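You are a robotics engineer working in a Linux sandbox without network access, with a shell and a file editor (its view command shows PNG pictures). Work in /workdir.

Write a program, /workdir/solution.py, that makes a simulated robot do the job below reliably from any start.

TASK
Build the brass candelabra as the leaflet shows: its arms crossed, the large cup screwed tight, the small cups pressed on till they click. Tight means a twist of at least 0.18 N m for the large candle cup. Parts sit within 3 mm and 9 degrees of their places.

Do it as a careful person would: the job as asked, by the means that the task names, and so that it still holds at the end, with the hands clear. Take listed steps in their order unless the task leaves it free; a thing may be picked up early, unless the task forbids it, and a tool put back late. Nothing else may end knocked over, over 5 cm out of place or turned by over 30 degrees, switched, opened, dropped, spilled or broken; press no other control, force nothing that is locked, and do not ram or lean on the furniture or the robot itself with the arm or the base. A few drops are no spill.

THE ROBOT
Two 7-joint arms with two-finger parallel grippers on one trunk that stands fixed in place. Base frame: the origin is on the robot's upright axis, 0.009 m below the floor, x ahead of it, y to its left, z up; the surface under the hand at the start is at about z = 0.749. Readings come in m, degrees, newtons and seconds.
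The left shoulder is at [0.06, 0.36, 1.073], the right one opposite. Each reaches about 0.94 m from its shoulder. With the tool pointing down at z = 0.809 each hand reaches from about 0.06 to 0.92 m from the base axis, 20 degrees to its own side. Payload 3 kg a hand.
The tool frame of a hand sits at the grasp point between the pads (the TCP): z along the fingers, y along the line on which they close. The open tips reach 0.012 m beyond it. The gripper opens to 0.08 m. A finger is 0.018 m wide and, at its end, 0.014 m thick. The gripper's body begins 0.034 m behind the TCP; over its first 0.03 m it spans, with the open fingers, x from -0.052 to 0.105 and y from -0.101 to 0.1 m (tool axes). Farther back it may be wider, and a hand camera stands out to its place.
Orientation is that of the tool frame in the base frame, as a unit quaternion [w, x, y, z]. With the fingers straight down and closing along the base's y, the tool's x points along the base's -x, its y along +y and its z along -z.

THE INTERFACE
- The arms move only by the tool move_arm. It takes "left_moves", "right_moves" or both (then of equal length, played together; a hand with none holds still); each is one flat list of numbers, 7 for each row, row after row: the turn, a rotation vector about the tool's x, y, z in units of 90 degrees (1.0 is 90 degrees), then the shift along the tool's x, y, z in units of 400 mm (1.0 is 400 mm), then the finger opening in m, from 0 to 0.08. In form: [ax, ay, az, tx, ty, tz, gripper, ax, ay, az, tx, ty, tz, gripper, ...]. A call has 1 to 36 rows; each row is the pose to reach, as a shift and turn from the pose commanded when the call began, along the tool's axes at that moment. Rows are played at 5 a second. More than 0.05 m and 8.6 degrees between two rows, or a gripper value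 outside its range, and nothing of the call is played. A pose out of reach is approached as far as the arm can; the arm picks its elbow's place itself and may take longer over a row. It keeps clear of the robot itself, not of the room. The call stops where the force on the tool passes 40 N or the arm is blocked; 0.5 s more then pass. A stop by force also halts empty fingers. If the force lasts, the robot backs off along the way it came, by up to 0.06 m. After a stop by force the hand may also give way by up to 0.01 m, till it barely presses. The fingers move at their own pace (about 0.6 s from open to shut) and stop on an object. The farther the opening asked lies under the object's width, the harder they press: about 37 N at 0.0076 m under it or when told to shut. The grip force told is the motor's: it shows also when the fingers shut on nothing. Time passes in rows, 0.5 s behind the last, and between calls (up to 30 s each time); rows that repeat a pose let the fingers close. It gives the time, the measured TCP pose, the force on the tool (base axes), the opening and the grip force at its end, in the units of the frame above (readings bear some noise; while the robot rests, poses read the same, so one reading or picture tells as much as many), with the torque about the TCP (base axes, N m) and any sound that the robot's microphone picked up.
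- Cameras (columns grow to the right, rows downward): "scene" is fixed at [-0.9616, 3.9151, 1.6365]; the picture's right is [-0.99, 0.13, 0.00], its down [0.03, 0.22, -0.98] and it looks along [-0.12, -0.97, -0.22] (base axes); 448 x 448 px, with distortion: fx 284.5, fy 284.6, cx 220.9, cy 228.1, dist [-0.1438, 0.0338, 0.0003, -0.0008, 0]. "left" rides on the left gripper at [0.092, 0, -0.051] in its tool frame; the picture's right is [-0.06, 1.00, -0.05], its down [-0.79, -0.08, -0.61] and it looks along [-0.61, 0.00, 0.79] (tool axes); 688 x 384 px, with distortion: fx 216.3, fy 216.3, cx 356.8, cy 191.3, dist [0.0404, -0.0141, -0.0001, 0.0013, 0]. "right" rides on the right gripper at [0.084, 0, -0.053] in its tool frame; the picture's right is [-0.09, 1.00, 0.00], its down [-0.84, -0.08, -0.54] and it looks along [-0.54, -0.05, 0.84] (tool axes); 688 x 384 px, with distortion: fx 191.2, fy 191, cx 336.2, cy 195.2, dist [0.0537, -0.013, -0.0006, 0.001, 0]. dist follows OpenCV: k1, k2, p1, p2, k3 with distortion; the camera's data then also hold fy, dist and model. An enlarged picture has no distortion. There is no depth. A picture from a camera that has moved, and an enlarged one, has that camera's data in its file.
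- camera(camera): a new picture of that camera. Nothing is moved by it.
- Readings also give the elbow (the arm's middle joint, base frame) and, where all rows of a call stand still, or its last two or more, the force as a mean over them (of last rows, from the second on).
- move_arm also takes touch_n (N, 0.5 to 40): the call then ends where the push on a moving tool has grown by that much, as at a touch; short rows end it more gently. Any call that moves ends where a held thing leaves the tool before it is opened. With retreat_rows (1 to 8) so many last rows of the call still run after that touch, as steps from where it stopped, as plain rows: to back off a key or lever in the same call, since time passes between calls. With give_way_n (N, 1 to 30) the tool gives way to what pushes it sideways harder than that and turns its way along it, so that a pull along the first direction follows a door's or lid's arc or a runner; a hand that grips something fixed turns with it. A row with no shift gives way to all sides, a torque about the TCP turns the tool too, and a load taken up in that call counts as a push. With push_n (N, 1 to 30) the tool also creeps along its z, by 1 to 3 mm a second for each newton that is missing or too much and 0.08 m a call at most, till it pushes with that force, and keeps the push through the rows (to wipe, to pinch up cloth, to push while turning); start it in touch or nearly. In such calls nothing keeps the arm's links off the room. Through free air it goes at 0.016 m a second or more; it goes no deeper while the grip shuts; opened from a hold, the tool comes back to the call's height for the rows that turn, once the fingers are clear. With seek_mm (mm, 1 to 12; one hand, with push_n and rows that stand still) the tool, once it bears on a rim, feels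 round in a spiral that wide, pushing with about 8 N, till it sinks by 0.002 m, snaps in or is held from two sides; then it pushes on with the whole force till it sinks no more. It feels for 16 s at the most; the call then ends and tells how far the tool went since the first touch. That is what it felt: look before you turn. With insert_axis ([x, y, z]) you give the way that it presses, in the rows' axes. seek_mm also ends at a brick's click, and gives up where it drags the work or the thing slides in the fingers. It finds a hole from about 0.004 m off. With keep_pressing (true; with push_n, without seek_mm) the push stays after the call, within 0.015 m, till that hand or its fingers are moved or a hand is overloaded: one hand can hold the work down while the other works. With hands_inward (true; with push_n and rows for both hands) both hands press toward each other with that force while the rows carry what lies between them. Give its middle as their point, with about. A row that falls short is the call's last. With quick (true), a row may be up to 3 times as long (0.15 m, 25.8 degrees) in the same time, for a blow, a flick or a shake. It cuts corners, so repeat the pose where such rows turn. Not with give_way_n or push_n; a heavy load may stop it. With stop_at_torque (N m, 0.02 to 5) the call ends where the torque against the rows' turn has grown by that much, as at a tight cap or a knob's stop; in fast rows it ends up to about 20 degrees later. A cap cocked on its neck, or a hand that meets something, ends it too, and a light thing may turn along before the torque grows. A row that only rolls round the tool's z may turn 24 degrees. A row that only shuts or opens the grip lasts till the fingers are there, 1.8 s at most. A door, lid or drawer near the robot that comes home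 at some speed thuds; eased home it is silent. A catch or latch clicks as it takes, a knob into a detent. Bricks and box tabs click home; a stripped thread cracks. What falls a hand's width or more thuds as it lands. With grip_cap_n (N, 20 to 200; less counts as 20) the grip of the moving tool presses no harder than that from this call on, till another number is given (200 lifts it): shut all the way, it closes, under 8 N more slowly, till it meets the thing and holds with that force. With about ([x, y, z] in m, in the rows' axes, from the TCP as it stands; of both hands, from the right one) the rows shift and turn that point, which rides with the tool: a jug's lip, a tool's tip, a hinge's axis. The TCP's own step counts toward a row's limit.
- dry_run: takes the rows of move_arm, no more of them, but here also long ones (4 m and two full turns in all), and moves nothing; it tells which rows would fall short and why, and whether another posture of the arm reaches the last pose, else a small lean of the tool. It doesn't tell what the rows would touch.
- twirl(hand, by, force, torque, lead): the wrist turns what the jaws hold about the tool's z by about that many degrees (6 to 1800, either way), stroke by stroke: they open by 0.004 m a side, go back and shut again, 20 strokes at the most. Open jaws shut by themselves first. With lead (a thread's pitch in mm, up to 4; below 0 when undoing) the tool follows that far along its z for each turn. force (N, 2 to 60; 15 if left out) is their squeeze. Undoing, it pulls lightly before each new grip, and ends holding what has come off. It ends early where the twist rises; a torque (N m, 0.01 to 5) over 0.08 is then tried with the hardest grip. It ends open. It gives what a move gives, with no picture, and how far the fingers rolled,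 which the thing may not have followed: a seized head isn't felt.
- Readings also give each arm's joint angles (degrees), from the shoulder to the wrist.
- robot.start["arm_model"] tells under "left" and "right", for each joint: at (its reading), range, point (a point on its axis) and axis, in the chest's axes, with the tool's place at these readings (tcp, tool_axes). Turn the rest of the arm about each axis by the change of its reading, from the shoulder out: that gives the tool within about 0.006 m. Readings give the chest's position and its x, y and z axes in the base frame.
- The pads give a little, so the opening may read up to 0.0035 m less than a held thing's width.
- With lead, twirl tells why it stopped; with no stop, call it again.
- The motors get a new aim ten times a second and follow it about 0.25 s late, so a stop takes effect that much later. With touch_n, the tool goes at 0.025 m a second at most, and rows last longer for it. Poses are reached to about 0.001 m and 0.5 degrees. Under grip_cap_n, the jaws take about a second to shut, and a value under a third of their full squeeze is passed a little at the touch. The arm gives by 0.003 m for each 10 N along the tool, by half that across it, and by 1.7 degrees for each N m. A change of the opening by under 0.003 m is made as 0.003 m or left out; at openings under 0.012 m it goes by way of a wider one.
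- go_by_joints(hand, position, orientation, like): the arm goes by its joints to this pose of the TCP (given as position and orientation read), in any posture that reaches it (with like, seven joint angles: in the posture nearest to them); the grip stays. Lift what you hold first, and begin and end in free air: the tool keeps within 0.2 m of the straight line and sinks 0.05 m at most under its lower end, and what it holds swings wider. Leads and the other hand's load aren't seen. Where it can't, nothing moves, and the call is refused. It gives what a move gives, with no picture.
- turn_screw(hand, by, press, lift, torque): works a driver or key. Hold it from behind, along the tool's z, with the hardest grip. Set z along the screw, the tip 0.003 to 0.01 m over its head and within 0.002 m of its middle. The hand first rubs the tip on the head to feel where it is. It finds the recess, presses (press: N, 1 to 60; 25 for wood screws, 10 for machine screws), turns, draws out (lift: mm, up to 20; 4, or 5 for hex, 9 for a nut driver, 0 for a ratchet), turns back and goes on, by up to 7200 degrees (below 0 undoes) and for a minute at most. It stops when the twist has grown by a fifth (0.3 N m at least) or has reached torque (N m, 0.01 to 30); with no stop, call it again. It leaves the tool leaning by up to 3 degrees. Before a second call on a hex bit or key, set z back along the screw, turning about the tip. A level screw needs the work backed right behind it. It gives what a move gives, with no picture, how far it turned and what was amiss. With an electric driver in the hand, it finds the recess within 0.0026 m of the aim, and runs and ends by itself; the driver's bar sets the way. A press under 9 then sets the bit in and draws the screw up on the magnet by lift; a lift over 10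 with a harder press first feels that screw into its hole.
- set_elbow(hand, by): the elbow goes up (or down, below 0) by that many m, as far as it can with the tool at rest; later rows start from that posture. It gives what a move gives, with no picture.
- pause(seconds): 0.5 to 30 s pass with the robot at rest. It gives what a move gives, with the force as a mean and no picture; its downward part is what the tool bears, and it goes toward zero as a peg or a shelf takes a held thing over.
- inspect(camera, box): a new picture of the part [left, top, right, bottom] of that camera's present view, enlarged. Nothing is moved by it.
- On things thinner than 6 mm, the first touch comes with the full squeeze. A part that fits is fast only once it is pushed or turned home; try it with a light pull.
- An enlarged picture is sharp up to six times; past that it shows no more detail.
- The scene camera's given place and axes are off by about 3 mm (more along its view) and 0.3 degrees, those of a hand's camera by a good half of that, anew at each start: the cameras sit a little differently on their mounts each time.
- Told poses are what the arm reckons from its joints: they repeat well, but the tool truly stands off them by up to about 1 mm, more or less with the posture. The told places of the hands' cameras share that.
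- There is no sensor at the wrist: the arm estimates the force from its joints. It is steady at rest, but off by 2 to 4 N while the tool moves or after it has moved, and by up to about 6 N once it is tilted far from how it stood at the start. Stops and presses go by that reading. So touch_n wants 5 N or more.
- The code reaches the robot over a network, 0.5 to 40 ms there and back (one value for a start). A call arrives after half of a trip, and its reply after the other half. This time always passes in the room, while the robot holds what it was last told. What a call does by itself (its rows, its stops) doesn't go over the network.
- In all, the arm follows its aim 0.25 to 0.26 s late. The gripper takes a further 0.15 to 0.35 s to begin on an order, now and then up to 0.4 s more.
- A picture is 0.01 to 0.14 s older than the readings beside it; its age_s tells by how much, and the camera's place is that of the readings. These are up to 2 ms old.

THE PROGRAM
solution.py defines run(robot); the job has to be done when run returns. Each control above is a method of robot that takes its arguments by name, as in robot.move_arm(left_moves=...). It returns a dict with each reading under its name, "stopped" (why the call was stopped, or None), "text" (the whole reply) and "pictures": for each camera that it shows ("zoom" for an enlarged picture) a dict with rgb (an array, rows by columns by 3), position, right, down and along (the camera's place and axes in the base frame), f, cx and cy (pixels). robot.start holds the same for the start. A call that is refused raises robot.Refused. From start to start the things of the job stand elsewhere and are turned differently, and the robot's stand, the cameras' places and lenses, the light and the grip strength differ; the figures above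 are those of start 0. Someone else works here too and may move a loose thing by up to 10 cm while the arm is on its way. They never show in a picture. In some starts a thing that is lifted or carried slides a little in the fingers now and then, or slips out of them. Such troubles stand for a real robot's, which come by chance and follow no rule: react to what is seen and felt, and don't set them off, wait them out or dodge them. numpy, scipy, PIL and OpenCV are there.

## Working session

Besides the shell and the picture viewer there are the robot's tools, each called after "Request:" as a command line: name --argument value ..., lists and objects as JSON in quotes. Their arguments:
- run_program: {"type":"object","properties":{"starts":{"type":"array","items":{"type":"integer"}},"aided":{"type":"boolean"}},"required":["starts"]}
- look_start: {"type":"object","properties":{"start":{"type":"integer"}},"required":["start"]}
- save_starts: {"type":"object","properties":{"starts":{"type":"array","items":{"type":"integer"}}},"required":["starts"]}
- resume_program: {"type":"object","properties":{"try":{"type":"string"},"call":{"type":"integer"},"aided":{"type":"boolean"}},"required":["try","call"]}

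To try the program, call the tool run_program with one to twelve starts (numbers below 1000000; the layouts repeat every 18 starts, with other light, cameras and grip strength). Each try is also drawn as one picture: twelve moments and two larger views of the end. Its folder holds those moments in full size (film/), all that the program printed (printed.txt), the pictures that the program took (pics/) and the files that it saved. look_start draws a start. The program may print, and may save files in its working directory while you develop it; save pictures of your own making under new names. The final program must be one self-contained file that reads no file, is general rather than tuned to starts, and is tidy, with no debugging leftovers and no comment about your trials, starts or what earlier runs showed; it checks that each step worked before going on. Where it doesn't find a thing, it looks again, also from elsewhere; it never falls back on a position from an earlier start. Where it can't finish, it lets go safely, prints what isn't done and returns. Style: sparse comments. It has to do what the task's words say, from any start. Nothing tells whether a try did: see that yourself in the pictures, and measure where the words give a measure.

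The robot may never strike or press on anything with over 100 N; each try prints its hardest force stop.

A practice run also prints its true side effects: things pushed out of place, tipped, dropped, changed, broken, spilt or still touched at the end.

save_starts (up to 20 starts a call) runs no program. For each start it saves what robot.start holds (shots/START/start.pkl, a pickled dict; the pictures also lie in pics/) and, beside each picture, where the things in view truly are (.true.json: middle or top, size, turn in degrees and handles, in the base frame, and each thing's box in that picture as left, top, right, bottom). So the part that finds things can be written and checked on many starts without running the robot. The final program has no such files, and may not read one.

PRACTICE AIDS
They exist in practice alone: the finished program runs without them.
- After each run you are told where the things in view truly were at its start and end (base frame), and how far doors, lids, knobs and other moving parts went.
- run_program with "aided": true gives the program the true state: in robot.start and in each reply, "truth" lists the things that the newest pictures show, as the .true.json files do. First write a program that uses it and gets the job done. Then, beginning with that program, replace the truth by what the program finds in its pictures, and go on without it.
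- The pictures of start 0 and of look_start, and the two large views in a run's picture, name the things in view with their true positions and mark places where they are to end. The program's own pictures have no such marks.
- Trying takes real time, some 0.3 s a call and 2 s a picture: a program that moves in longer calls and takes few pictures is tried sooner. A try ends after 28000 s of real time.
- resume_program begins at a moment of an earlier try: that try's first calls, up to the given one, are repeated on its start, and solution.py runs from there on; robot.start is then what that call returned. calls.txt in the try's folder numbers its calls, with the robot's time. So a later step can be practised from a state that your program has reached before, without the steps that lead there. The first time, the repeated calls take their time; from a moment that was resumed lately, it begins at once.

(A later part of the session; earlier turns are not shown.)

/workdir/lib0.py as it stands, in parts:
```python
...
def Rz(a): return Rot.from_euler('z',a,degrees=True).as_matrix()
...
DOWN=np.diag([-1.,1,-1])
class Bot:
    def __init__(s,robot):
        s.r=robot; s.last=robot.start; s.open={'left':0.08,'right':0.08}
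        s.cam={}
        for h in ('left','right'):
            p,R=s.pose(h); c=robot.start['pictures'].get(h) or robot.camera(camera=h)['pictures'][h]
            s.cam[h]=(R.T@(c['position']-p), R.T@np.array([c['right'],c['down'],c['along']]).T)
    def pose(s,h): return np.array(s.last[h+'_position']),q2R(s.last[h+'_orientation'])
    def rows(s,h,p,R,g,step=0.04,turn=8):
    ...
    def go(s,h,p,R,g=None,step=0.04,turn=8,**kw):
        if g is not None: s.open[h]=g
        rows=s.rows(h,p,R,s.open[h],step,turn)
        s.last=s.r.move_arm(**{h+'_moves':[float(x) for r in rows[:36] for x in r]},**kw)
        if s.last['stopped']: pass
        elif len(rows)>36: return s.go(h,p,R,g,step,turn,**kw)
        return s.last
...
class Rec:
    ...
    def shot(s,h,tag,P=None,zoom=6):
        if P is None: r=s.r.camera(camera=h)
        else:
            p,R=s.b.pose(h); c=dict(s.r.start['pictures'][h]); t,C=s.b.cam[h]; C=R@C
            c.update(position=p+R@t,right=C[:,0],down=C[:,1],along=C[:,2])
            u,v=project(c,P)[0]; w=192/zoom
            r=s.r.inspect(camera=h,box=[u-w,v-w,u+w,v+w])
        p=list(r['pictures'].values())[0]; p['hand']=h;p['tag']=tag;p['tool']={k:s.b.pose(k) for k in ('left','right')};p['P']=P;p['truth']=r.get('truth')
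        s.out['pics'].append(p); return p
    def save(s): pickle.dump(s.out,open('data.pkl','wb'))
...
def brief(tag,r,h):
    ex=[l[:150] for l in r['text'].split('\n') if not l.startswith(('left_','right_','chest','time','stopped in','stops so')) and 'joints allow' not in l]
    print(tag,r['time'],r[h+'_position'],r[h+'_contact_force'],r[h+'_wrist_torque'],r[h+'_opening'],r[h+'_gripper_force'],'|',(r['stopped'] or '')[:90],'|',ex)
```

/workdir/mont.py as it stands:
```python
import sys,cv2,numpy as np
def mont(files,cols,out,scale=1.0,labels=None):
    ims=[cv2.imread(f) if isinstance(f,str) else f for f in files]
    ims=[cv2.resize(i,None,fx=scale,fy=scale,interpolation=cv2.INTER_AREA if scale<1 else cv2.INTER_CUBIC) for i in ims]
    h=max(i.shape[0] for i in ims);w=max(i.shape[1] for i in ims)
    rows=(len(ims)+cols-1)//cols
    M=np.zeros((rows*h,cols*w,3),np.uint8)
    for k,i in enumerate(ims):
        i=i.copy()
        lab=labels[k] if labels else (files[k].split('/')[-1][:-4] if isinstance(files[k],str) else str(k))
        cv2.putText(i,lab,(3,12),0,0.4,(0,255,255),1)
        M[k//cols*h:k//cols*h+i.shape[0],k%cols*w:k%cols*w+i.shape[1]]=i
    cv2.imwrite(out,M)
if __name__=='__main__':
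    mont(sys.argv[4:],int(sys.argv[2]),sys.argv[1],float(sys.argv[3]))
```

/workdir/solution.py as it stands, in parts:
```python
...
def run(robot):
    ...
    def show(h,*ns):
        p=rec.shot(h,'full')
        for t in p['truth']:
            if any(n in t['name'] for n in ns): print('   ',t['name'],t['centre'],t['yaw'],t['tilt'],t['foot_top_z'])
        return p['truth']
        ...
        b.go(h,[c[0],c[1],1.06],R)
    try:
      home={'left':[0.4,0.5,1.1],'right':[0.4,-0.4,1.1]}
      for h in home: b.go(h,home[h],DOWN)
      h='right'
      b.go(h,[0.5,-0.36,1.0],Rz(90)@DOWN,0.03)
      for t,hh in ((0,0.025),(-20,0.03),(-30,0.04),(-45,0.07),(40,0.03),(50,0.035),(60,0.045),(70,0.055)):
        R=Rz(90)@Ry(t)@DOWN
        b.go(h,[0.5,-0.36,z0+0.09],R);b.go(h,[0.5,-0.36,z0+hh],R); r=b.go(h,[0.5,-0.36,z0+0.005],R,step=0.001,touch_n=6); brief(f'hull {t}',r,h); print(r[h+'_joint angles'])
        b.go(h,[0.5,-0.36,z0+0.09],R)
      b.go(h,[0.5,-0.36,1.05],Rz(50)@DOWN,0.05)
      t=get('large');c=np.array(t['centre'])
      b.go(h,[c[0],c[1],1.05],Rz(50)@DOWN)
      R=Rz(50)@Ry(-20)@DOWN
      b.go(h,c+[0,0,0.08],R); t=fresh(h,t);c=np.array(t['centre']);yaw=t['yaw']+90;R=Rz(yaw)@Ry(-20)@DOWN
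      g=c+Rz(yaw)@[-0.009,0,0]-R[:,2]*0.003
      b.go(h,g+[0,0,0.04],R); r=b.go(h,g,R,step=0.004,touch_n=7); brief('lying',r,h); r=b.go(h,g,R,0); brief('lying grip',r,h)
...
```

```bash
cd /workdir; cat runs/007_start12/printed.txt | sed -e 's/stopped in row [0-9]* ([a-z ]*): the force on the tool changed[^|"]*/TOUCH/g' | cut -c1-300 | head -56
```

```text
hull 0 15.1 [0.5008, -0.36, 0.7512] [-0.4, 0.5, 0.0] [-0.08, 0.14, 0.1] 0.0294 0.0 | TOUCH| []
[16.2, 26.2, -11.0, 144.4, 26.6, 10.9, -110.0]
hull -20 24.0 [0.501, -0.3605, 0.7533] [0.5, -0.3, 0.7] [-0.09, 0.07, 0.16] 0.0294 0.0 | TOUCH| []
[6.2, 25.9, -6.7, 139.2, 59.0, 27.3, -145.6]
hull -30 33.0 [0.4999, -0.3603, 0.754] [1.0, -1.5, -0.4] [0.13, 0.13, 0.21] 0.0294 0.1 | TOUCH| []
[1.5, 26.9, -6.6, 137.1, 63.8, 37.4, -153.1]
hull -45 46.4 [0.4996, -0.3593, 0.7709] [-0.8, -0.3, 2.1] [-0.16, 0.14, -0.07] 0.0294 0.0 | TOUCH| []
[-4.9, 27.7, -7.1, 134.5, 65.4, 53.3, -158.6]
hull 40 55.2 [0.4996, -0.3596, 0.7538] [0.4, 0.6, 0.1] [0.01, -0.02, 0.04] 0.0294 0.1 | TOUCH| []
[52.2, 36.6, -39.1, 138.3, -34.4, 28.7, -40.8]
hull 50 63.1 [0.4999, -0.3599, 0.7533] [-0.2, 1.1, 0.3] [-0.07, -0.09, 0.12] 0.0294 0.1 | TOUCH| []
[56.3, 41.0, -39.3, 134.9, -37.5, 37.2, -34.7]
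hull 60 71.5 [0.4997, -0.3602, 0.7611] [1.1, -1.3, 2.6] [0.09, -0.13, -0.11] 0.0294 0.1 | TOUCH| []
[59.2, 44.4, -38.8, 131.5, -38.7, 46.8, -31.7]
hull 70 79.5 [0.4999, -0.3602, 0.7721] [2.3, 0.8, 1.0] [0.19, 0.0, -0.15] 0.0294 0.0 | TOUCH| []
[62.3, 48.3, -38.7, 128.2, -39.6, 56.1, -29.8]
lying 91.1 [0.3325, 0.0073, 0.7556] [-2.0, 0.3, 1.0] [-0.11, -0.14, 0.13] 0.0496 0.1 |  | []
lying grip 92.6 [0.3321, 0.0082, 0.7559] [-1.1, -0.2, -1.3] [0.06, -0.02, 0.21] 0.0294 43.9 |  | []
stand 104.9 [0.5007, -0.3596, 0.7713] [2.4, -1.7, 0.3] [0.11, 0.18, -0.24] 0.0294 43.6 | TOUCH| []
    large candle cup [0.5, -0.361, 0.761] 0.0 10 [0.738, 0.783]
open 106.2 [0.4998, -0.3593, 0.7713] [1.7, -0.6, -0.3] [-0.01, 0.07, -0.05] 0.0595 0.1 |  | []
    large candle cup [0.499, -0.357, 0.759] 0.0 0 [0.739, 0.779]
tall grip 119.9 [0.5468, 0.2312, 0.7961] [3.9, -0.1, 0.2] [-0.09, 0.34, -0.19] 0.0262 44.3 |  | []
[1.0, 27.1, 3.6, 130.1, 70.9, 46.7, 32.4]
    tall stem piece [0.473, 0.097, 0.985] 70.0 0 [0.954, 1.016]
    candelabra foot [0.472, 0.098, 0.843] -130.0 0 [0.738, 0.948]
tall down 135.5 [0.4714, 0.1001, 0.8678] [2.3, 0.7, -3.1] [-0.14, 0.15, -0.23] 0.0262 43.7 | TOUCH| []
open 136.8 [0.4714, 0.1001, 0.8679] [3.8, -0.7, -0.6] [-0.08, 0.24, -0.4] 0.0602 0.0 |  | []
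    tall stem piece [0.472, 0.099, 0.802] 65.0 0 [0.771, 0.832]
    candelabra foot [0.471, 0.099, 0.843] -130.0 0 [0.738, 0.948]
copper-banded stem ball grip 150.9 [0.3413, 0.3161, 0.7586] [1.2, -1.1, 9.8] [0.28, 0.22, 0.18] 0.0346 43.9 |  | []
ball down 165.0 [0.4707, 0.099, 0.9137] [1.0, 0.8, 0.7] [0.03, 0.17, 0.11] 0.0346 44.1 | TOUCH| []
ball open 166.2 [0.4707, 0.0991, 0.9137] [2.0, 0.9, -0.5] [-0.01, 0.3, 0.02] 0.0547 0.0 |  | []
    copper-banded stem ball [0.471, 0.099, 0.844] -147.0 0 [0.832, 0.857]
    candelabra foot [0.471, 0.099, 0.843] -130.0 0 [0.738, 0.948]
long candelabra arm grip 179.4 [0.4101, 0.4842, 0.7529] [1.2, -1.6, 0.9] [0.27, 0.25, -0.02] 0.0253 43.7 |  | []
long down 196.0 [0.4711, 0.0985, 0.914] [1.1, -0.3, -1.7] [0.09, 0.15, 0.03] 0.0253 43.9 | TOUCH| []
long open 197.2 [0.4711, 0.0986, 0.914] [1.8, -0.2, -1.4] [0.12, 0.3, 0.07] 0.0554 0.0 |  | []
    long candelabra arm [0.471, 0.099, 0.875] 140.0 0 [0.856, 0.893]
    candelabra foot [0.471, 0.099, 0.843] -130.0 0 [0.738, 0.948]
short stem spool grip 209.1 [0.4403, -0.2322, 0.7579] [-0.1, 0.0, -0.4] [0.04, -0.03, 0.11] 0.025 44.6 |  | []
spool down 224.2 [0.4715, 0.0988, 0.9145] [-0.3, 0.6, 0.4] [-0.15, -0.12, 0.18] 0.025 43.8 | TOUCH| []
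spool open 225.5 [0.4704, 0.0987, 0.9144] [-0.3, -0.2, -0.1] [-0.09, -0.01, 0.23] 0.055 0.0 |  | []
    short stem spool [0.471, 0.099, 0.889] 102.0 0 [0.875, 0.904]
    candelabra foot [0.471, 0.099, 0.843] -130.0 0 [0.738, 0.948]
short candelabra arm grip 238.3 [0.3908, -0.0581, 0.7539] [1.1, 2.7, 0.1] [-0.27, 0.1, 0.07] 0.0253 43.9 |  | []
short c down 251.3 [0.4713, 0.0993, 0.9186] [-0.5, 0.2, 0.7] [-0.08, -0.13, 0.2] 0.0253 43.8 | TOUCH| []
short c open 252.5 [0.4715, 0.0994, 0.9186] [-1.4, -0.3, 1.0] [-0.03, -0.13, 0.15] 0.0554 0.0 |  | []
    short candelabra arm [0.471, 0.099, 0.921] -130.0 0 [0.902, 0.94]
    candelabra foot [0.471, 0.099, 0.843] -130.0 0 [0.738, 0.948]
drip pan grip 267.3 [0.493, 0.3095, 0.7543] [1.6, 2.0, 1.5] [-0.11, 0.4, -0.01] 0.0515 44.3 |  | ['the left forearm leant on something, up to 17 N']
pan down 280.9 [0.472, 0.0998, 0.9375] [2.1, -0.2, 0.0] [0.23, 0.36, 0.17] 0.0515 44.1 | TOUCH| []
pan open 282.2 [0.4721, 0.0998, 0.9375] [2.0, -0.1, -0.1] [0.21, 0.37, 0.17] 0.0755 0.1 |  | []
    drip pan [0.471, 0.1, 0.929] 61.0 0 [0.922, 0.936]
    candelabra foot [0.472, 0.1, 0.843] -132.0 0 [0.738, 0.948]
large candle cup grip 294.8 [0.4994, -0.3572, 0.7719] [0.0, -0.2, 0.9] [-0.03, -0.02, 0.2] 0.0291 44.3 |  | []
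```

```bash
cd /workdir; tail -12 runs/007_start12/calls.txt
python3 mont.py v/a.png 4 1 runs/007_start12/film/0[2-9]*.png
```

```text
170 297.1 s move_arm
171 301.0 s move_arm
172 301.0 s camera
173 303.2 s move_arm
174 303.9 s move_arm
175 307.0 s move_arm
176 307.0 s camera
177 360.5 s twirl
178 360.5 s camera
179 361.7 s move_arm
180 363.6 s move_arm
181 366.7 s move_arm
```

View /workdir/v/a.png

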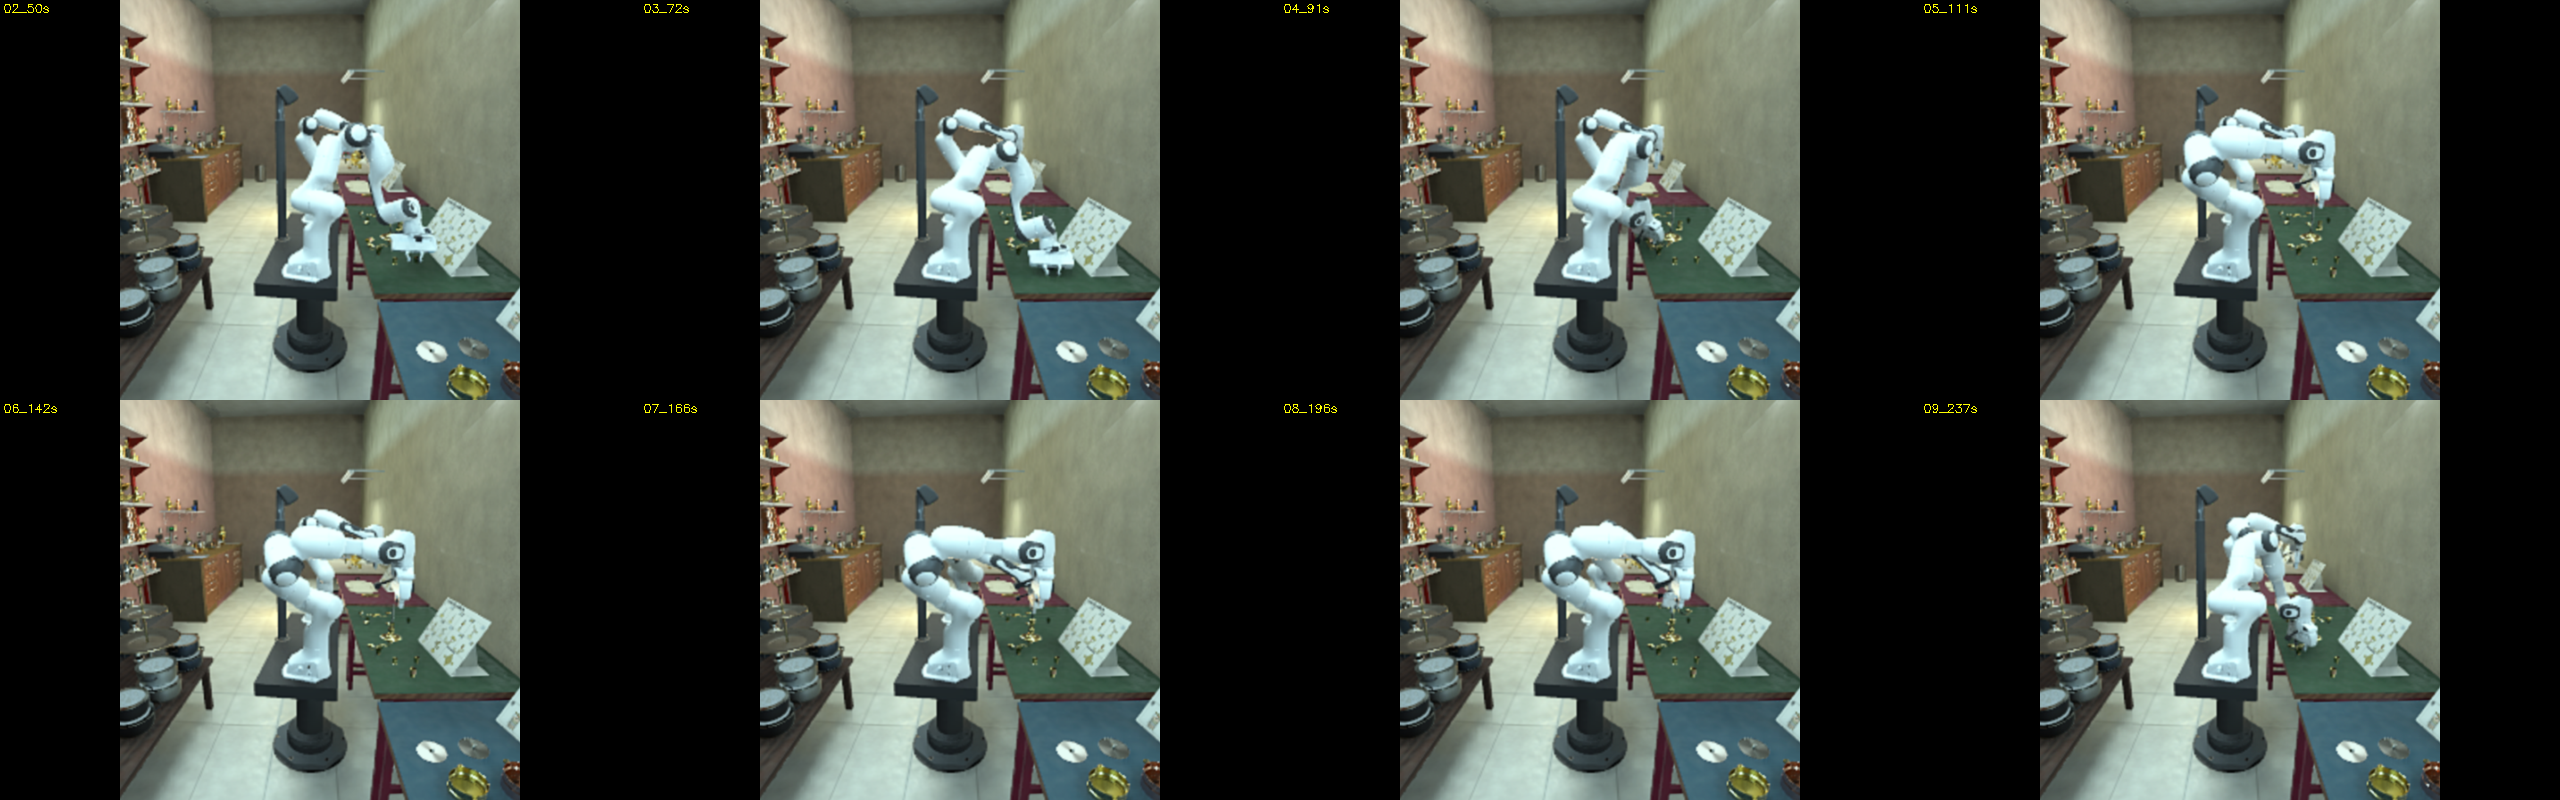

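```bash
cd /workdir; python3 - <<'E'
s=open('lib0.py').read()
s=s.replace("s.cam={}","s.cam={}; s.pic0={}").replace("            s.cam[h]=(","            s.pic0[h]=c; s.cam[h]=(").replace("dict(s.r.start['pictures'][h])","dict(s.b.pic0[h])").replace("s.last=robot.start;","s.last=robot.start if 'left_position' in robot.start else robot.pause(seconds=0.5);")
open('lib0.py','w').write(s)
E
cat > exp6.py <<'E'
def run(robot):
    b=Bot(robot); rec=Rec(robot,b); b.open['right']=0
    S=1.02e-3; z0=0.7383
    print(list(robot.start))
    def show(h,*ns):
        p=rec.shot(h,'full')
        for t in p['truth']:
            if any(n in t['name'] for n in ns) and t['foot_top_z'][1]>0.85: print('   ',t['name'][:9],t['centre'],t['yaw'],t['tilt'],t['foot_top_z'],end='')
        print()
        return p['truth']
    def fresh(h,t):
        return min([u for u in robot.camera(camera=h)['truth'] if u['name']==t['name']],key=lambda u:np.linalg.norm(np.subtract(u['centre'],t['centre'])))
    def pick(h,t,gz,op=0.055):
        c=t['centre'];R=DOWN
        b.go(h,[c[0],c[1],1.05],R,op); z=z0+gz*S
        b.last=robot.go_by_joints(hand=h,position=[c[0],c[1],0.95],orientation=[0,0,1,0],like=[float(np.degrees(np.arctan2(0.36-c[1]*(1 if h=='left' else -1),c[0]-0.06))),0,0,140,0,40,0]); print(b.last[h+'_joint angles'])
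        for k in (0.04,):
            b.go(h,[c[0],c[1],z+k],R); t=fresh(h,t); c=t['centre']
        b.go(h,[c[0],c[1],z+0.03],R); b.go(h,[c[0],c[1],z],R,step=0.01)
        r=b.go(h,[c[0],c[1],z],R,0.0); brief(t['name']+' grip',r,h); print(b.last[h+'_joint angles'])
        b.go(h,[c[0],c[1],1.06],R)
    def rows(h,R,**kw):
        b.last=robot.move_arm(**{h+'_moves':[float(x) for r in R for x in r]},**kw); return b.last
    try:
      home={'left':[0.4,0.5,1.1],'right':[0.4,-0.4,1.1]}
      h='right'; print(b.last[h+'_joint angles']); p,R=b.pose(h); q=b.last[h+'_orientation']
      b.go(h,p+[0,0,0.07],R,step=0.01)
      r=b.last=robot.go_by_joints(hand=h,position=list(p+[0,0,0.07]),orientation=[0,-0.966,0.259,0],like=[48,10,0,110,0,60,-102]); brief('joints',r,h); print(r[h+'_joint angles'],r[h+'_orientation'])
      R=Rz(150)@DOWN; b.go(h,p+[0,0,0.015],R,step=0.01); b.go(h,p+[0,0,0.012],R,step=0.01); r=b.go(h,p-[0,0,0.005],R,step=0.001,touch_n=6); brief('touch',r,h); show(h,'large','foot')
      for k in range(12):
        r=rows(h,[[0,0,i*15/90,0,0,0,0] for i in range(0,17)],push_n=4,stop_at_torque=0.25); brief('stroke',r,h); show(h,'large','foot')
        if r['stopped']:
            for j in range(3):
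                r=rows(h,[[0,0,i*1/90,0,0,0,0] for i in (1,2,2,2,2)]); brief(' more',r,h); show(h,'large','foot')
        stop=r[h+'_position'][2]<0.9712
        p,R=b.pose(h); r=b.go(h,p,R,0.04); print('open',r[h+'_wrist_torque'])
        if stop: break
        a=(r[h+'_joint angles'][6]+102); n=int(a/20)+1
        rows(h,[[0,0,-a*i/n/90,0,0,0,0.04] for i in range(1,n+1)]); p,_=b.pose(h); b.go(h,p,Rz(150)@DOWN); r=b.go(h,p,Rz(150)@DOWN,0); print('shut',r[h+'_wrist_torque'])
      p,R=b.pose(h); b.go(h,p,R,0.06); b.go(h,p+[0,0,0.1],R); T=show(h,'large','foot','arm')
      b.last=robot.go_by_joints(hand=h,position=home[h],orientation=[0,0,1,0],like=[0,-20,0,140,0,60,0])
      L=[t for t in T if 'long' in t['name']][0]; Sh=[t for t in T if 'short c' in t['name']][0]
      for h,c,A,d,yaw in (('left',[0.634,0.381,0.754],L,95,-130),('right',[0.55,-0.217,0.754],L,-95,50),('right',[0.371,-0.137,0.754],Sh,66,140)):
        pick(h,dict(name='small candle cup',centre=c),24)
        P=np.array(A['centre'])+Rz(A['yaw'])@[d*S,0,0]; top=A['foot_top_z'][1]; R=Rz(yaw)@DOWN
        b.go(h,[P[0],P[1],1.06],R); b.go(h,[P[0],P[1],top+24*S+0.02],R,step=0.02); rec.shot(h,'peg',np.r_[P[:2],top],2.5); b.go(h,[P[0],P[1],top+24*S+0.004],R,step=0.01)
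        r=b.go(h,[P[0],P[1],top+24*S-0.012],R,step=0.001,touch_n=5); brief('peg touch %.4f'%top,r,h); show(h,'small','foot')
        for f in (10,15,20,25,30):
            r=rows(h,[[0]*7]*4,push_n=f); brief(f'push {f}',r,h); show(h,'small','foot')
            if 'click' in r['text']: break
        rec.shot(h,'peg',np.r_[P[:2],top],2.5)
        p,_=b.pose(h); b.go(h,p,R,0.045); b.go(h,[p[0],p[1],1.06],R); show(h,'small','foot'); b.go(h,home[h],DOWN)
    finally: rec.save()
E
cat lib0.py exp6.py > solution.py
```

```text
(no output)
```

Request:
resume_program --try "007_start12" --call 175 --aided true

```text
start 12: the program ran to its end; ended at 463 s after 120 calls; force stops 7, the hardest at 81 N; side effects: none; picture: runs/008_start12/film.png
truly, at the start (base frame, m): tall stem piece middle [0.547, 0.229, 0.769], turned 69.0 degrees; copper-banded stem ball middle [0.342, 0.316, 0.751], turned -146.0 degrees; long candelabra arm middle [0.41, 0.484, 0.757], turned -177.0 degrees; short stem spool middle [0.44, -0.233, 0.753], turned 101.0 degrees; short candelabra arm middle [0.39, -0.058, 0.757], turned -145.0 degrees; drip pan middle [0.493, 0.308, 0.746], turned 61.0 degrees; large candle cup middle [0.338, 0.016, 0.753], turned -40.0 degrees; small candle cup middle [0.354, 0.371, 0.754], turned -107.0 degrees; small candle cup middle [0.634, 0.381, 0.754], turned 131.0 degrees; small candle cup middle [0.371, -0.137, 0.754], turned 42.0 degrees; small candle cup middle [0.55, -0.217, 0.754], turned -67.0 degrees; candelabra leaflet middle [0.745, -0.129, 0.871], turned -83.0 degrees; candelabra foot middle [0.472, 0.098, 0.843], turned -130.0 degrees
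truly, at the end (base frame, m): tall stem piece middle [0.47, 0.103, 0.802], turned 54.0 degrees; copper-banded stem ball middle [0.47, 0.103, 0.844], turned -158.0 degrees; long candelabra arm middle [0.47, 0.103, 0.875], turned 128.0 degrees; short stem spool middle [0.47, 0.103, 0.889], turned 90.0 degrees; short candelabra arm middle [0.469, 0.102, 0.922], turned -142.0 degrees; drip pan middle [0.47, 0.102, 0.93], turned 52.0 degrees; large candle cup middle [0.47, 0.102, 0.959], turned 151.0 degrees; small candle cup middle [0.355, 0.373, 0.754], turned -109.0 degrees; small candle cup middle [0.673, 0.247, 0.751], turned 100.0 degrees; small candle cup middle [0.415, 0.059, 0.943], turned -179.0 degrees; small candle cup middle [0.795, 0.117, 0.751], turned -158.0 degrees
[0.529, 0.034, 0.929] -15.0 7 [0.911, 0.946]    candelabr [0.47, 0.102, 0.843] -141.0 0 [0.738, 0.948]
push 20 417.9 [0.53, 0.0338, 0.9361] [-1.3, -2.9, 19.0] [1.28, 1.02, 0.44] 0.0256 44.2 |  | []
    small can [0.529, 0.035, 0.928] -15.0 7 [0.91, 0.945]    candelabr [0.47, 0.102, 0.843] -141.0 0 [0.738, 0.948]
push 25 419.3 [0.53, 0.0343, 0.9354] [-1.9, -3.7, 24.3] [1.47, 1.29, 0.52] 0.0256 44.2 |  | []
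    small can [0.529, 0.035, 0.927] -15.0 8 [0.909, 0.945]    candelabr [0.47, 0.102, 0.843] -141.0 0 [0.738, 0.948]
push 30 420.7 [0.5303, 0.0349, 0.9348] [-3.5, -3.7, 28.1] [1.68, 1.41, 0.59] 0.0256 44.0 |  | []
    small can [0.529, 0.036, 0.926] -15.0 9 [0.908, 0.944]    candelabr [0.47, 0.102, 0.843] -141.0 0 [0.738, 0.948]
    candelabr [0.47, 0.102, 0.843] -141.0 0 [0.738, 0.948]
[10.1, -18.9, 27.2, 157.1, 13.1, 40.7, 26.1]
small candle cup grip 435.3 [0.3714, -0.1367, 0.7627] [0.2, -0.5, 0.3] [0.11, 0.05, 0.18] 0.0259 43.7 |  | []
[17.5, 19.9, 10.9, 154.6, -31.7, 7.0, 59.4]
peg touch 0.9400 448.4 [0.4164, 0.0601, 0.9543] [-1.6, -2.4, 2.0] [0.02, 0.06, 0.12] 0.0256 43.9 | stopped in row 17 (right hand): the force on the tool changed by as much as was asked; the | []
    small can [0.416, 0.06, 0.946] -179.0 0 [0.93, 0.961]    candelabr [0.47, 0.102, 0.843] -141.0 0 [0.738, 0.948]
push 10 449.7 [0.4157, 0.0603, 0.9529] [-3.4, -6.5, 8.9] [-0.02, 0.27, 0.08] 0.0256 44.0 |  | []
    small can [0.416, 0.06, 0.944] -179.0 0 [0.929, 0.959]    candelabr [0.47, 0.102, 0.843] -141.0 0 [0.738, 0.948]
push 15 451.1 [0.4157, 0.0598, 0.9515] [-6.8, -8.0, 13.6] [-0.15, 0.17, 0.01] 0.0256 44.5 |  | []
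    small can [0.416, 0.06, 0.943] -179.0 0 [0.927, 0.958]    candelabr [0.47, 0.102, 0.843] -141.0 0 [0.738, 0.948]
push 20 452.5 [0.4155, 0.0599, 0.951] [-11.8, -8.5, 19.0] [-0.14, 0.04, 0.05] 0.0256 44.0 |  | []
    small can [0.415, 0.06, 0.942] -179.0 0 [0.927, 0.957]    candelabr [0.47, 0.102, 0.843] -141.0 0 [0.738, 0.948]
push 25 453.9 [0.4155, 0.06, 0.9504] [-11.8, -11.0, 24.0] [-0.27, -0.08, 0.15] 0.0256 43.8 |  | []
    small can [0.415, 0.06, 0.942] -179.0 0 [0.926, 0.957]    candelabr [0.47, 0.102, 0.843] -141.0 0 [0.738, 0.948]
push 30 455.3 [0.4154, 0.06, 0.95] [-13.0, -12.4, 29.3] [-0.23, -0.05, 0.14] 0.0256 43.7 |  | []
    small can [0.415, 0.06, 0.941] -179.0 0 [0.926, 0.957]    candelabr [0.47, 0.102, 0.843] -142.0 0 [0.738, 0.948]
    small can [0.415, 0.059, 0.943] -179.0 4 [0.927, 0.96]    candelabr [0.47, 0.102, 0.843] -142.0 0 [0.738, 0.948]
```

```bash
cd /workdir; cat runs/008*/printed.txt | sed -e 's/stopped in row [0-9]* ([a-z ]*): the force on the tool changed[^|"]*/TOUCH/g' | cut -c1-260 | head -62
```

```text
['stopped', 'text', 'time', 'left_position', 'left_orientation', 'left_contact_force', 'left_wrist_torque', 'left_opening', 'left_gripper_force', 'left_joint angles', 'left_elbow', 'right_position', 'right_orientation', 'right_contact_force', 'right_wrist_torq
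[163.7, -55.9, -98.0, 105.6, -58.5, 74.8, 37.5]
joints 313.6 [0.472, 0.0998, 1.0449] [-1.3, 1.1, -1.5] [-0.21, -0.13, 0.1] 0.0291 44.2 |  | []
[46.8, 13.3, 1.4, 105.0, -0.4, 61.9, -101.6] [0.002, 0.966, -0.259, -0.001]
touch 318.9 [0.472, 0.0994, 0.9818] [-0.9, 0.4, 0.3] [-0.16, 0.04, 0.23] 0.0291 43.6 | TOUCH| []
    large can [0.472, 0.099, 0.968] 150.0 2 [0.948, 0.989]    candelabr [0.471, 0.098, 0.843] -132.0 0 [0.738, 0.948]
stroke 323.1 [0.4707, 0.0999, 0.9735] [0.0, -4.6, 2.1] [0.1, 0.17, 0.2] 0.0288 43.8 | stopped in row 17 (right hand): the force on the tool passed its limit at 46 N (the readin | []
    large can [0.471, 0.099, 0.961] -80.0 0 [0.941, 0.982]    candelabr [0.471, 0.098, 0.844] -132.0 0 [0.738, 0.949]
 more 324.7 [0.4705, 0.0998, 0.9735] [1.5, -2.3, -1.2] [0.15, 0.29, 0.08] 0.0288 43.9 |  | []
    large can [0.471, 0.099, 0.961] -82.0 0 [0.941, 0.982]    candelabr [0.471, 0.098, 0.844] -132.0 0 [0.738, 0.949]
 more 326.3 [0.4705, 0.0999, 0.9736] [3.5, -3.9, -2.4] [0.21, 0.21, 0.07] 0.0288 44.1 |  | []
    large can [0.471, 0.099, 0.961] -84.0 0 [0.941, 0.982]    candelabr [0.471, 0.098, 0.844] -132.0 0 [0.738, 0.949]
 more 327.9 [0.4704, 0.1001, 0.9736] [3.0, -4.4, -3.3] [0.48, 0.08, 0.14] 0.0288 44.4 |  | []
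    large can [0.47, 0.099, 0.961] -86.0 0 [0.941, 0.982]    candelabr [0.471, 0.098, 0.844] -132.0 0 [0.738, 0.949]
open [0.0, -0.39, 0.11]
shut [0.1, -0.07, 0.18]
stroke 338.6 [0.4695, 0.0991, 0.9729] [-2.8, -5.0, 3.2] [-0.08, 0.21, 0.17] 0.0304 43.8 |  | []
    large can [0.469, 0.102, 0.961] 33.0 1 [0.941, 0.982]    candelabr [0.468, 0.1, 0.845] -136.0 1 [0.738, 0.951]
open [-0.22, 0.0, 0.11]
shut [0.02, 0.05, 0.09]
stroke 350.4 [0.4701, 0.102, 0.9708] [-3.0, 5.7, 1.8] [-0.21, 0.21, 0.07] 0.0301 44.3 |  | []
    large can [0.47, 0.101, 0.96] 153.0 0 [0.939, 0.98]    candelabr [0.47, 0.102, 0.844] -142.0 0 [0.738, 0.949]
open [-0.09, -0.13, 0.06]
    long cand [0.47, 0.103, 0.875] 128.0 0 [0.856, 0.893]    short can [0.47, 0.102, 0.921] -142.0 0 [0.902, 0.94]    large can [0.47, 0.102, 0.959] 154.0 0 [0.939, 0.98]    candelabr [0.47, 0.102, 0.843] -142.0 0 [0.738, 0.948]
[-0.2, 12.9, -1.9, 120.7, 0.4, 46.5, -2.6]
small candle cup grip 368.9 [0.6341, 0.3811, 0.7627] [0.6, 0.3, 0.8] [0.02, 0.26, 0.04] 0.0262 44.2 |  | []
[-0.8, 35.3, -1.2, 119.9, 1.4, 24.6, -3.1]
peg touch 0.8930 380.6 [0.4157, 0.1763, 0.9378] [1.1, 2.6, 1.5] [-0.41, -0.03, 0.07] 0.0262 43.6 | TOUCH| []
    small can [0.416, 0.176, 0.929] 1.0 5 [0.913, 0.946]    candelabr [0.47, 0.102, 0.843] -142.0 0 [0.738, 0.948]
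push 10 382.0 [0.4169, 0.1763, 0.9366] [0.9, 2.1, 7.3] [-0.73, -0.25, -0.02] 0.0262 44.4 |  | []
    small can [0.417, 0.175, 0.928] 1.0 6 [0.911, 0.945]    candelabr [0.47, 0.102, 0.843] -142.0 0 [0.738, 0.948]
push 15 383.4 [0.4174, 0.176, 0.9356] [0.6, 1.2, 14.9] [-1.05, -0.41, -0.12] 0.0262 44.0 |  | []
    small can [0.418, 0.175, 0.927] 1.0 6 [0.91, 0.944]    candelabr [0.47, 0.102, 0.843] -142.0 0 [0.738, 0.948]
push 20 384.8 [0.4177, 0.1752, 0.9345] [0.1, 3.3, 16.2] [-1.48, -0.71, -0.09] 0.0262 44.2 |  | []
    small can [0.418, 0.174, 0.926] 1.0 7 [0.908, 0.943]    candelabr [0.47, 0.102, 0.843] -142.0 0 [0.738, 0.948]
push 25 386.1 [0.4188, 0.175, 0.9329] [-5.0, 3.5, 23.9] [-1.78, -1.3, -0.22] 0.0262 44.2 |  | []
    small can [0.42, 0.174, 0.924] 1.0 8 [0.907, 0.942]    candelabr [0.47, 0.102, 0.843] -142.0 0 [0.738, 0.948]
push 30 387.5 [0.4194, 0.1745, 0.9319] [-5.4, 5.0, 27.0] [-2.09, -1.46, -0.2] 0.0262 44.1 |  | []
    small can [0.42, 0.173, 0.924] 1.0 9 [0.906, 0.942]    candelabr [0.47, 0.102, 0.843] -142.0 0 [0.738, 0.948]
    candelabr [0.47, 0.102, 0.843] -141.0 0 [0.738, 0.948]
[26.5, 3.4, -10.3, 134.0, 0.6, 42.6, 15.8]
small candle cup grip 403.3 [0.5502, -0.2167, 0.7632] [0.8, 1.3, 0.5] [-0.29, 0.06, 0.14] 0.0256 44.0 |  | []
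[23.2, 29.2, -5.7, 132.7, 8.1, 18.9, 10.6]
peg touch 0.8930 413.7 [0.5299, 0.0314, 0.9394] [-1.7, 2.4, -0.4] [-0.23, -0.09, 0.2] 0.0256 44.0 | TOUCH| []
    small can [0.53, 0.031, 0.931] -16.0 5 [0.914, 0.948]    candelabr [0.47, 0.102, 0.843] -141.0 0 [0.738, 0.948]
push 10 415.1 [0.5301, 0.0322, 0.9378] [-1.0, 0.2, 8.8] [0.34, 0.52, 0.15] 0.0256 43.9 |  | []
    small can [0.529, 0.033, 0.93] -16.0 6 [0.912, 0.947]    candelabr [0.47, 0.102, 0.843] -141.0 0 [0.738, 0.948]
push 15 416.5 [0.5299, 0.0329, 0.9372] [-0.9, -1.1, 13.5] [0.64, 0.79, 0.23] 0.0256 44.1 |  | []
    small can [0.529, 0.034, 0.929] -15.0 7 [0.911, 0.946]    candelabr [0.47, 0.102, 0.843] -141.0 0 [0.738, 0.948]
push 20 417.9 [0.53, 0.0338, 0.9361] [-1.3, -2.9, 19.0] [1.28, 1.02, 0.44] 0.0256 44.2 |  | []
    small can [0.529, 0.035, 0.928] -15.0 7 [0.91, 0.945]    candelabr [0.47, 0.102, 0.843] -141.0 0 [0.738, 0.948]
push 25 419.3 [0.53, 0.0343, 0.9354] [-1.9, -3.7, 24.3] [1.47, 1.29, 0.52] 0.0256 44.2 |  | []
    small can [0.529, 0.035, 0.927] -15.0 8 [0.909, 0.945]    candelabr [0.47, 0.102, 0.843] -141.0 0 [0.738, 0.948]
push 30 420.7 [0.5303, 0.0349, 0.9348] [-3.5, -3.7, 28.1] [1.68, 1.41, 0.59] 0.0256 44.0 |  | []
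    small can [0.529, 0.036, 0.926] -15.0 9 [0.908, 0.944]    candelabr [0.47, 0.102, 0.843] -141.0 0 [0.738, 0.948]
    candelabr [0.47, 0.102, 0.843] -141.0 0 [0.738, 0.948]
[10.1, -18.9, 27.2, 157.1, 13.1, 40.7, 26.1]
small candle cup grip 435.3 [0.3714, -0.1367, 0.7627] [0.2, -0.5, 0.3] [0.11, 0.05, 0.18] 0.0259 43.7 |  | []
[17.5, 19.9, 10.9, 154.6, -31.7, 7.0, 59.4]
peg touch 0.9400 448.4 [0.4164, 0.0601, 0.9543] [-1.6, -2.4, 2.0] [0.02, 0.06, 0.12] 0.0256 43.9 | TOUCH| []
    small can [0.416, 0.06, 0.946] -179.0 0 [0.93, 0.961]    candelabr [0.47, 0.102, 0.843] -141.0 0 [0.738, 0.948]
push 10 449.7 [0.4157, 0.0603, 0.9529] [-3.4, -6.5, 8.9] [-0.02, 0.27, 0.08] 0.0256 44.0 |  | []
```

```bash
cd /workdir
python3 - <<'E'
s=open('exp6.py').read()
a=s.index("      h='right'; print(b.last"); e=s.index("      p,R=b.pose(h); b.go(h,p,R,0.06); b.go(h,p+[0,0,0.1],R); T=")
s=s[:a]+'''      h='right'; p,R=b.pose(h); b.go(h,p,R,0.05)
      b.go(h,p+[0,0,0.07],R,step=0.01); T=show(h,'large','foot'); p[:2]=[t for t in T if 'large' in t['name']][0]['centre'][:2]
      r=b.last=robot.go_by_joints(hand=h,position=list(p+[0,0,0.07]),orientation=[0,-0.707,0.707,0],like=[48,10,0,110,0,60,-42])
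      R=Rz(90)@DOWN; b.go(h,p+[0,0,0.01],R,step=0.01); b.go(h,p,R,step=0.01); rec.shot(h,'tw',p,2.5)
      for k in range(5):
        r=b.last=robot.twirl(hand=h,by=720,torque=0.25,lead=1.25); brief('twirl',r,h); print(r[h+'_joint angles']); show(h,'large','foot'); rec.shot(h,'tw',p,2.5)
        if r['stopped']: print(r['text'][-400:]); break
      p,R=b.pose(h); b.go(h,p,R,0.04); brief('empty',robot.pause(seconds=1),h); b.go(h,p,R,0); b.go(h,p+[0,0,0.012],R,step=0.002); b.last=robot.pause(seconds=1); brief('weigh',b.last,h); show(h,'large','foot'); b.go(h,p-[0,0,0.005],R,step=0.002)
'''+s[e:]
s=s.replace("L,95,-130)","L,95,-48)").replace("L,-95,50)","L,-95,138)").replace("Sh,66,140)","Sh,66,48)").replace("    print(list(robot.start))\n","")
open('exp6.py','w').write(s)
E
cat lib0.py exp6.py > solution.py
```

```text
(no output)
```

Request:
resume_program --try "007_start12" --call 175 --aided true

```text
start 12: the program ran to its end; ended at 561 s after 116 calls; force stops 0; side effects: none; picture: runs/009_start12/film.png
truly, at the start (base frame, m): tall stem piece middle [0.547, 0.229, 0.769], turned 69.0 degrees; copper-banded stem ball middle [0.342, 0.316, 0.751], turned -146.0 degrees; long candelabra arm middle [0.41, 0.484, 0.757], turned -177.0 degrees; short stem spool middle [0.44, -0.233, 0.753], turned 101.0 degrees; short candelabra arm middle [0.39, -0.058, 0.757], turned -145.0 degrees; drip pan middle [0.493, 0.308, 0.746], turned 61.0 degrees; large candle cup middle [0.338, 0.016, 0.753], turned -40.0 degrees; small candle cup middle [0.354, 0.371, 0.754], turned -107.0 degrees; small candle cup middle [0.634, 0.381, 0.754], turned 131.0 degrees; small candle cup middle [0.371, -0.137, 0.754], turned 42.0 degrees; small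 candle cup middle [0.55, -0.217, 0.754], turned -67.0 degrees; candelabra leaflet middle [0.745, -0.129, 0.871], turned -83.0 degrees; candelabra foot middle [0.472, 0.098, 0.843], turned -130.0 degrees
truly, at the end (base frame, m): tall stem piece middle [0.473, 0.1, 0.802], turned 64.0 degrees; copper-banded stem ball middle [0.473, 0.099, 0.844], turned -149.0 degrees; long candelabra arm middle [0.473, 0.099, 0.874], turned 138.0 degrees; short stem spool middle [0.472, 0.099, 0.889], turned 100.0 degrees; short candelabra arm middle [0.473, 0.099, 0.921], turned -133.0 degrees; drip pan middle [0.472, 0.099, 0.929], turned 61.0 degrees; large candle cup middle [0.473, 0.099, 0.956], turned 9.0 degrees; small candle cup middle [0.355, 0.373, 0.754], turned -109.0 degrees; small candle cup middle [0.4, 0.163, 0.901], turned 84.0 degrees; small candle cup middle [0.428, 0.049, 0.947], turned 90.0 degrees; small candle cup middle [0.545, 0.034, 0.901], turned 70.0 degrees
0.948]
[10.4, -19.0, 27.0, 157.1, 12.9, 40.6, 26.1]
small candle cup grip 537.3 [0.3711, -0.137, 0.7629] [-1.6, 0.1, -0.4] [-0.03, -0.13, 0.01] 0.0259 43.9 |  | []
[18.8, 19.7, 9.6, 154.9, -31.8, 6.3, 59.6]
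peg touch 0.9400 547.2 [0.4275, 0.0498, 0.9579] [1.1, -1.4, 2.3] [0.18, -0.06, 0.14] 0.0259 44.1 | stopped in row 14 (right hand): the force on the tool changed by as much as was asked; the | []
    small can [0.4, 0.163, 0.901] 84.0 0 [0.885, 0.916]    small can [0.427, 0.05, 0.949] 90.0 1 [0.933, 0.964]    small can [0.545, 0.034, 0.901] 70.0 0 [0.885, 0.916]    candelabr [0.473, 0.099, 0.843] -132.0 0 [0.738, 0.948]
push 10 548.5 [0.4279, 0.0499, 0.9576] [-1.0, -3.4, 10.6] [0.09, -0.05, 0.13] 0.0259 44.0 |  | []
    small can [0.4, 0.163, 0.901] 84.0 0 [0.885, 0.916]    small can [0.428, 0.05, 0.948] 90.0 1 [0.933, 0.964]    small can [0.545, 0.034, 0.901] 70.0 0 [0.885, 0.916]    candelabr [0.473, 0.099, 0.843] -132.0 0 [0.738, 0.948]
push 15 549.9 [0.428, 0.0499, 0.9575] [-2.2, -4.9, 15.2] [0.03, 0.0, 0.14] 0.0259 43.9 |  | []
    small can [0.4, 0.163, 0.901] 84.0 0 [0.885, 0.916]    small can [0.428, 0.05, 0.948] 90.0 1 [0.933, 0.964]    small can [0.545, 0.034, 0.901] 70.0 0 [0.885, 0.916]    candelabr [0.473, 0.099, 0.843] -132.0 0 [0.738, 0.948]
push 20 551.3 [0.4277, 0.0501, 0.9574] [-0.8, -5.1, 18.8] [-0.01, -0.05, 0.13] 0.0259 44.5 |  | []
    small can [0.4, 0.163, 0.901] 84.0 0 [0.885, 0.916]    small can [0.428, 0.05, 0.948] 90.0 1 [0.933, 0.964]    small can [0.545, 0.034, 0.901] 70.0 0 [0.885, 0.916]    candelabr [0.473, 0.099, 0.843] -132.0 0 [0.738, 0.948]
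push 25 552.7 [0.4277, 0.0495, 0.9564] [-5.6, -7.0, 25.0] [0.03, 0.11, 0.19] 0.0259 43.7 |  | ['heard: snap']
    small can [0.4, 0.163, 0.901] 84.0 0 [0.885, 0.916]    small can [0.428, 0.049, 0.947] 90.0 0 [0.932, 0.963]    small can [0.545, 0.034, 0.901] 70.0 0 [0.885, 0.916]    candelabr [0.473, 0.099, 0.843] -132.0 0 [0.738, 0.948]
push 30 554.1 [0.4277, 0.0496, 0.9564] [-6.6, -8.4, 29.6] [0.02, 0.11, 0.18] 0.0259 44.0 |  | []
    small can [0.4, 0.163, 0.901] 84.0 0 [0.885, 0.916]    small can [0.428, 0.049, 0.947] 90.0 0 [0.932, 0.963]    small can [0.545, 0.034, 0.901] 70.0 0 [0.885, 0.916]    candelabr [0.473, 0.099, 0.843] -132.0 0 [0.738, 0.948]
    small can [0.4, 0.163, 0.901] 84.0 0 [0.885, 0.916]    small can [0.428, 0.049, 0.947] 90.0 0 [0.932, 0.963]    small can [0.545, 0.034, 0.901] 70.0 0 [0.885, 0.916]    candelabr [0.473, 0.099, 0.843] -132.0 0 [0.738, 0.948]
```

```bash
cd /workdir; cat runs/009*/printed.txt | sed -e 's/stopped in row [0-9]* ([a-z ]*): the force on the tool changed[^|"]*/TOUCH/g' | cut -c1-360 | head -42
```

```text
    large can [0.472, 0.1, 0.962] 45.0 0 [0.941, 0.982]    candelabr [0.472, 0.1, 0.843] -132.0 0 [0.738, 0.948]
twirl 371.8 [0.4723, 0.0999, 0.972] [-0.9, 1.0, -1.0] [-0.13, -0.05, 0.03] 0.047 0.1 |  | ['fingers rolled: 720.0', 'strokes: 6']
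[31.2, 18.6, 18.3, 110.1, -8.4, 52.1, -35.9]
    large can [0.472, 0.1, 0.959] 46.0 0 [0.939, 0.979]    candelabr [0.472, 0.1, 0.843] -132.0 0 [0.738, 0.948]
twirl 427.6 [0.472, 0.099, 0.9687] [-1.0, 0.7, 0.3] [-0.11, 0.01, 0.12] 0.0467 0.1 |  | ['fingers rolled: 720.0', 'strokes: 6']
[26.1, 19.4, 23.8, 110.2, -10.7, 52.1, -34.2]
    large can [0.472, 0.1, 0.957] 49.0 0 [0.936, 0.977]    candelabr [0.472, 0.1, 0.843] -132.0 0 [0.738, 0.948]
twirl 443.2 [0.4723, 0.0998, 0.9686] [-0.4, 0.9, -1.1] [-0.15, 0.01, 0.05] 0.0461 0.2 | the twist at the wrist rose to the torque asked for | ['fingers rolled: 31.0', 'strokes: 2', 'stopped: the twist at the wrist rose to the torque asked for']
[23.7, 19.9, 26.5, 110.2, -12.4, 52.2, -52.1]
    large can [0.472, 0.1, 0.956] 9.0 0 [0.936, 0.977]    candelabr [0.472, 0.1, 0.843] -132.0 0 [0.738, 0.948]
15, 0.01, 0.05]
right_opening: 0.0461
right_gripper_force: 0.2
right_joint angles: [23.7, 19.9, 26.5, 110.2, -12.4, 52.2, -52.1]
right_elbow: [0.2069, -0.2551, 1.3449]
chest position: [0.0, -0.0001, 1.0729]
chest axes: [[1.0, 0.0, 0.0], [0.0, 1.0, 0.0], [0.0, 0.0, 1.0]]
stops so far: 1, the hardest at 40 N
fingers rolled: 31.0
strokes: 2
stopped: the twist at the wrist rose to the torque asked for
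empty 445.8 [0.4723, 0.0998, 0.9686] [-0.4, 1.0, -1.1] [-0.15, 0.01, 0.04] 0.04 0.1 |  | []
weigh 450.4 [0.4724, 0.0994, 0.9734] [1.9, 0.3, -23.0] [-0.17, 0.24, 0.01] 0.0301 44.2 |  | []
    large can [0.472, 0.099, 0.961] 9.0 0 [0.941, 0.981]    candelabr [0.472, 0.099, 0.848] -132.0 0 [0.743, 0.953]
    long cand [0.472, 0.099, 0.874] 138.0 0 [0.856, 0.893]    short can [0.473, 0.099, 0.921] -133.0 0 [0.902, 0.94]    large can [0.473, 0.099, 0.956] 9.0 0 [0.936, 0.977]    candelabr [0.473, 0.099, 0.843] -132.0 0 [0.738, 0.948]
[-0.4, 13.1, -1.7, 120.4, 0.5, 46.8, -2.6]
small candle cup grip 468.4 [0.6335, 0.3813, 0.7626] [1.1, 0.6, -3.2] [0.04, 0.16, 0.08] 0.0262 43.6 |  | []
[-0.9, 35.2, -1.1, 120.0, 1.5, 24.6, -2.8]
peg touch 0.8930 479.6 [0.4004, 0.1642, 0.9105] [2.7, 0.5, 1.5] [0.08, 0.39, 0.05] 0.0262 44.2 | TOUCH| []
    small can [0.401, 0.164, 0.902] 83.0 0 [0.886, 0.917]    candelabr [0.473, 0.099, 0.843] -132.0 0 [0.738, 0.948]
push 10 480.9 [0.4007, 0.1643, 0.9103] [0.0, 2.7, 10.9] [0.06, 0.39, 0.03] 0.0262 44.4 |  | []
    small can [0.401, 0.164, 0.902] 83.0 0 [0.886, 0.917]    candelabr [0.473, 0.099, 0.843] -132.0 0 [0.738, 0.948]
push 15 482.3 [0.4006, 0.1642, 0.9102] [1.0, 4.2, 15.3] [0.07, 0.37, 0.03] 0.0262 43.4 |  | []
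    small can [0.401, 0.164, 0.901] 83.0 0 [0.886, 0.917]    candelabr [0.473, 0.099, 0.843] -132.0 0 [0.738, 0.948]
push 20 483.7 [0.4006, 0.1642, 0.91] [0.1, 4.8, 18.2] [0.09, 0.41, 0.03] 0.0262 44.3 |  | []
    small can [0.401, 0.164, 0.901] 83.0 0 [0.886, 0.917]    candelabr [0.473, 0.099, 0.843] -132.0 0 [0.738, 0.948]
push 25 485.1 [0.4001, 0.1646, 0.9091] [-6.4, 3.6, 23.9] [0.19, 0.04, 0.06] 0.0262 44.4 |  | ['heard: snap']
    small can [0.401, 0.164, 0.9] 83.0 0 [0.885, 0.916]    candelabr [0.473, 0.099, 0.843] -132.0 0 [0.738, 0.948]
push 30 486.5 [0.4002, 0.1646, 0.909] [-7.9, 4.7, 29.0] [0.19, 0.07, 0.04] 0.0262 44.1 |  | []
    small can [0.401, 0.164, 0.9] 83.0 0 [0.885, 0.916]    candelabr [0.473, 0.099, 0.843] -132.0 0 [0.738, 0.948]
    small can [0.401, 0.164, 0.901] 83.0 0 [0.885, 0.916]    candelabr [0.473, 0.099, 0.843] -132.0 0 [0.738, 0.948]
[27.7, 3.6, -11.5, 133.8, 1.3, 42.6, 15.4]
```

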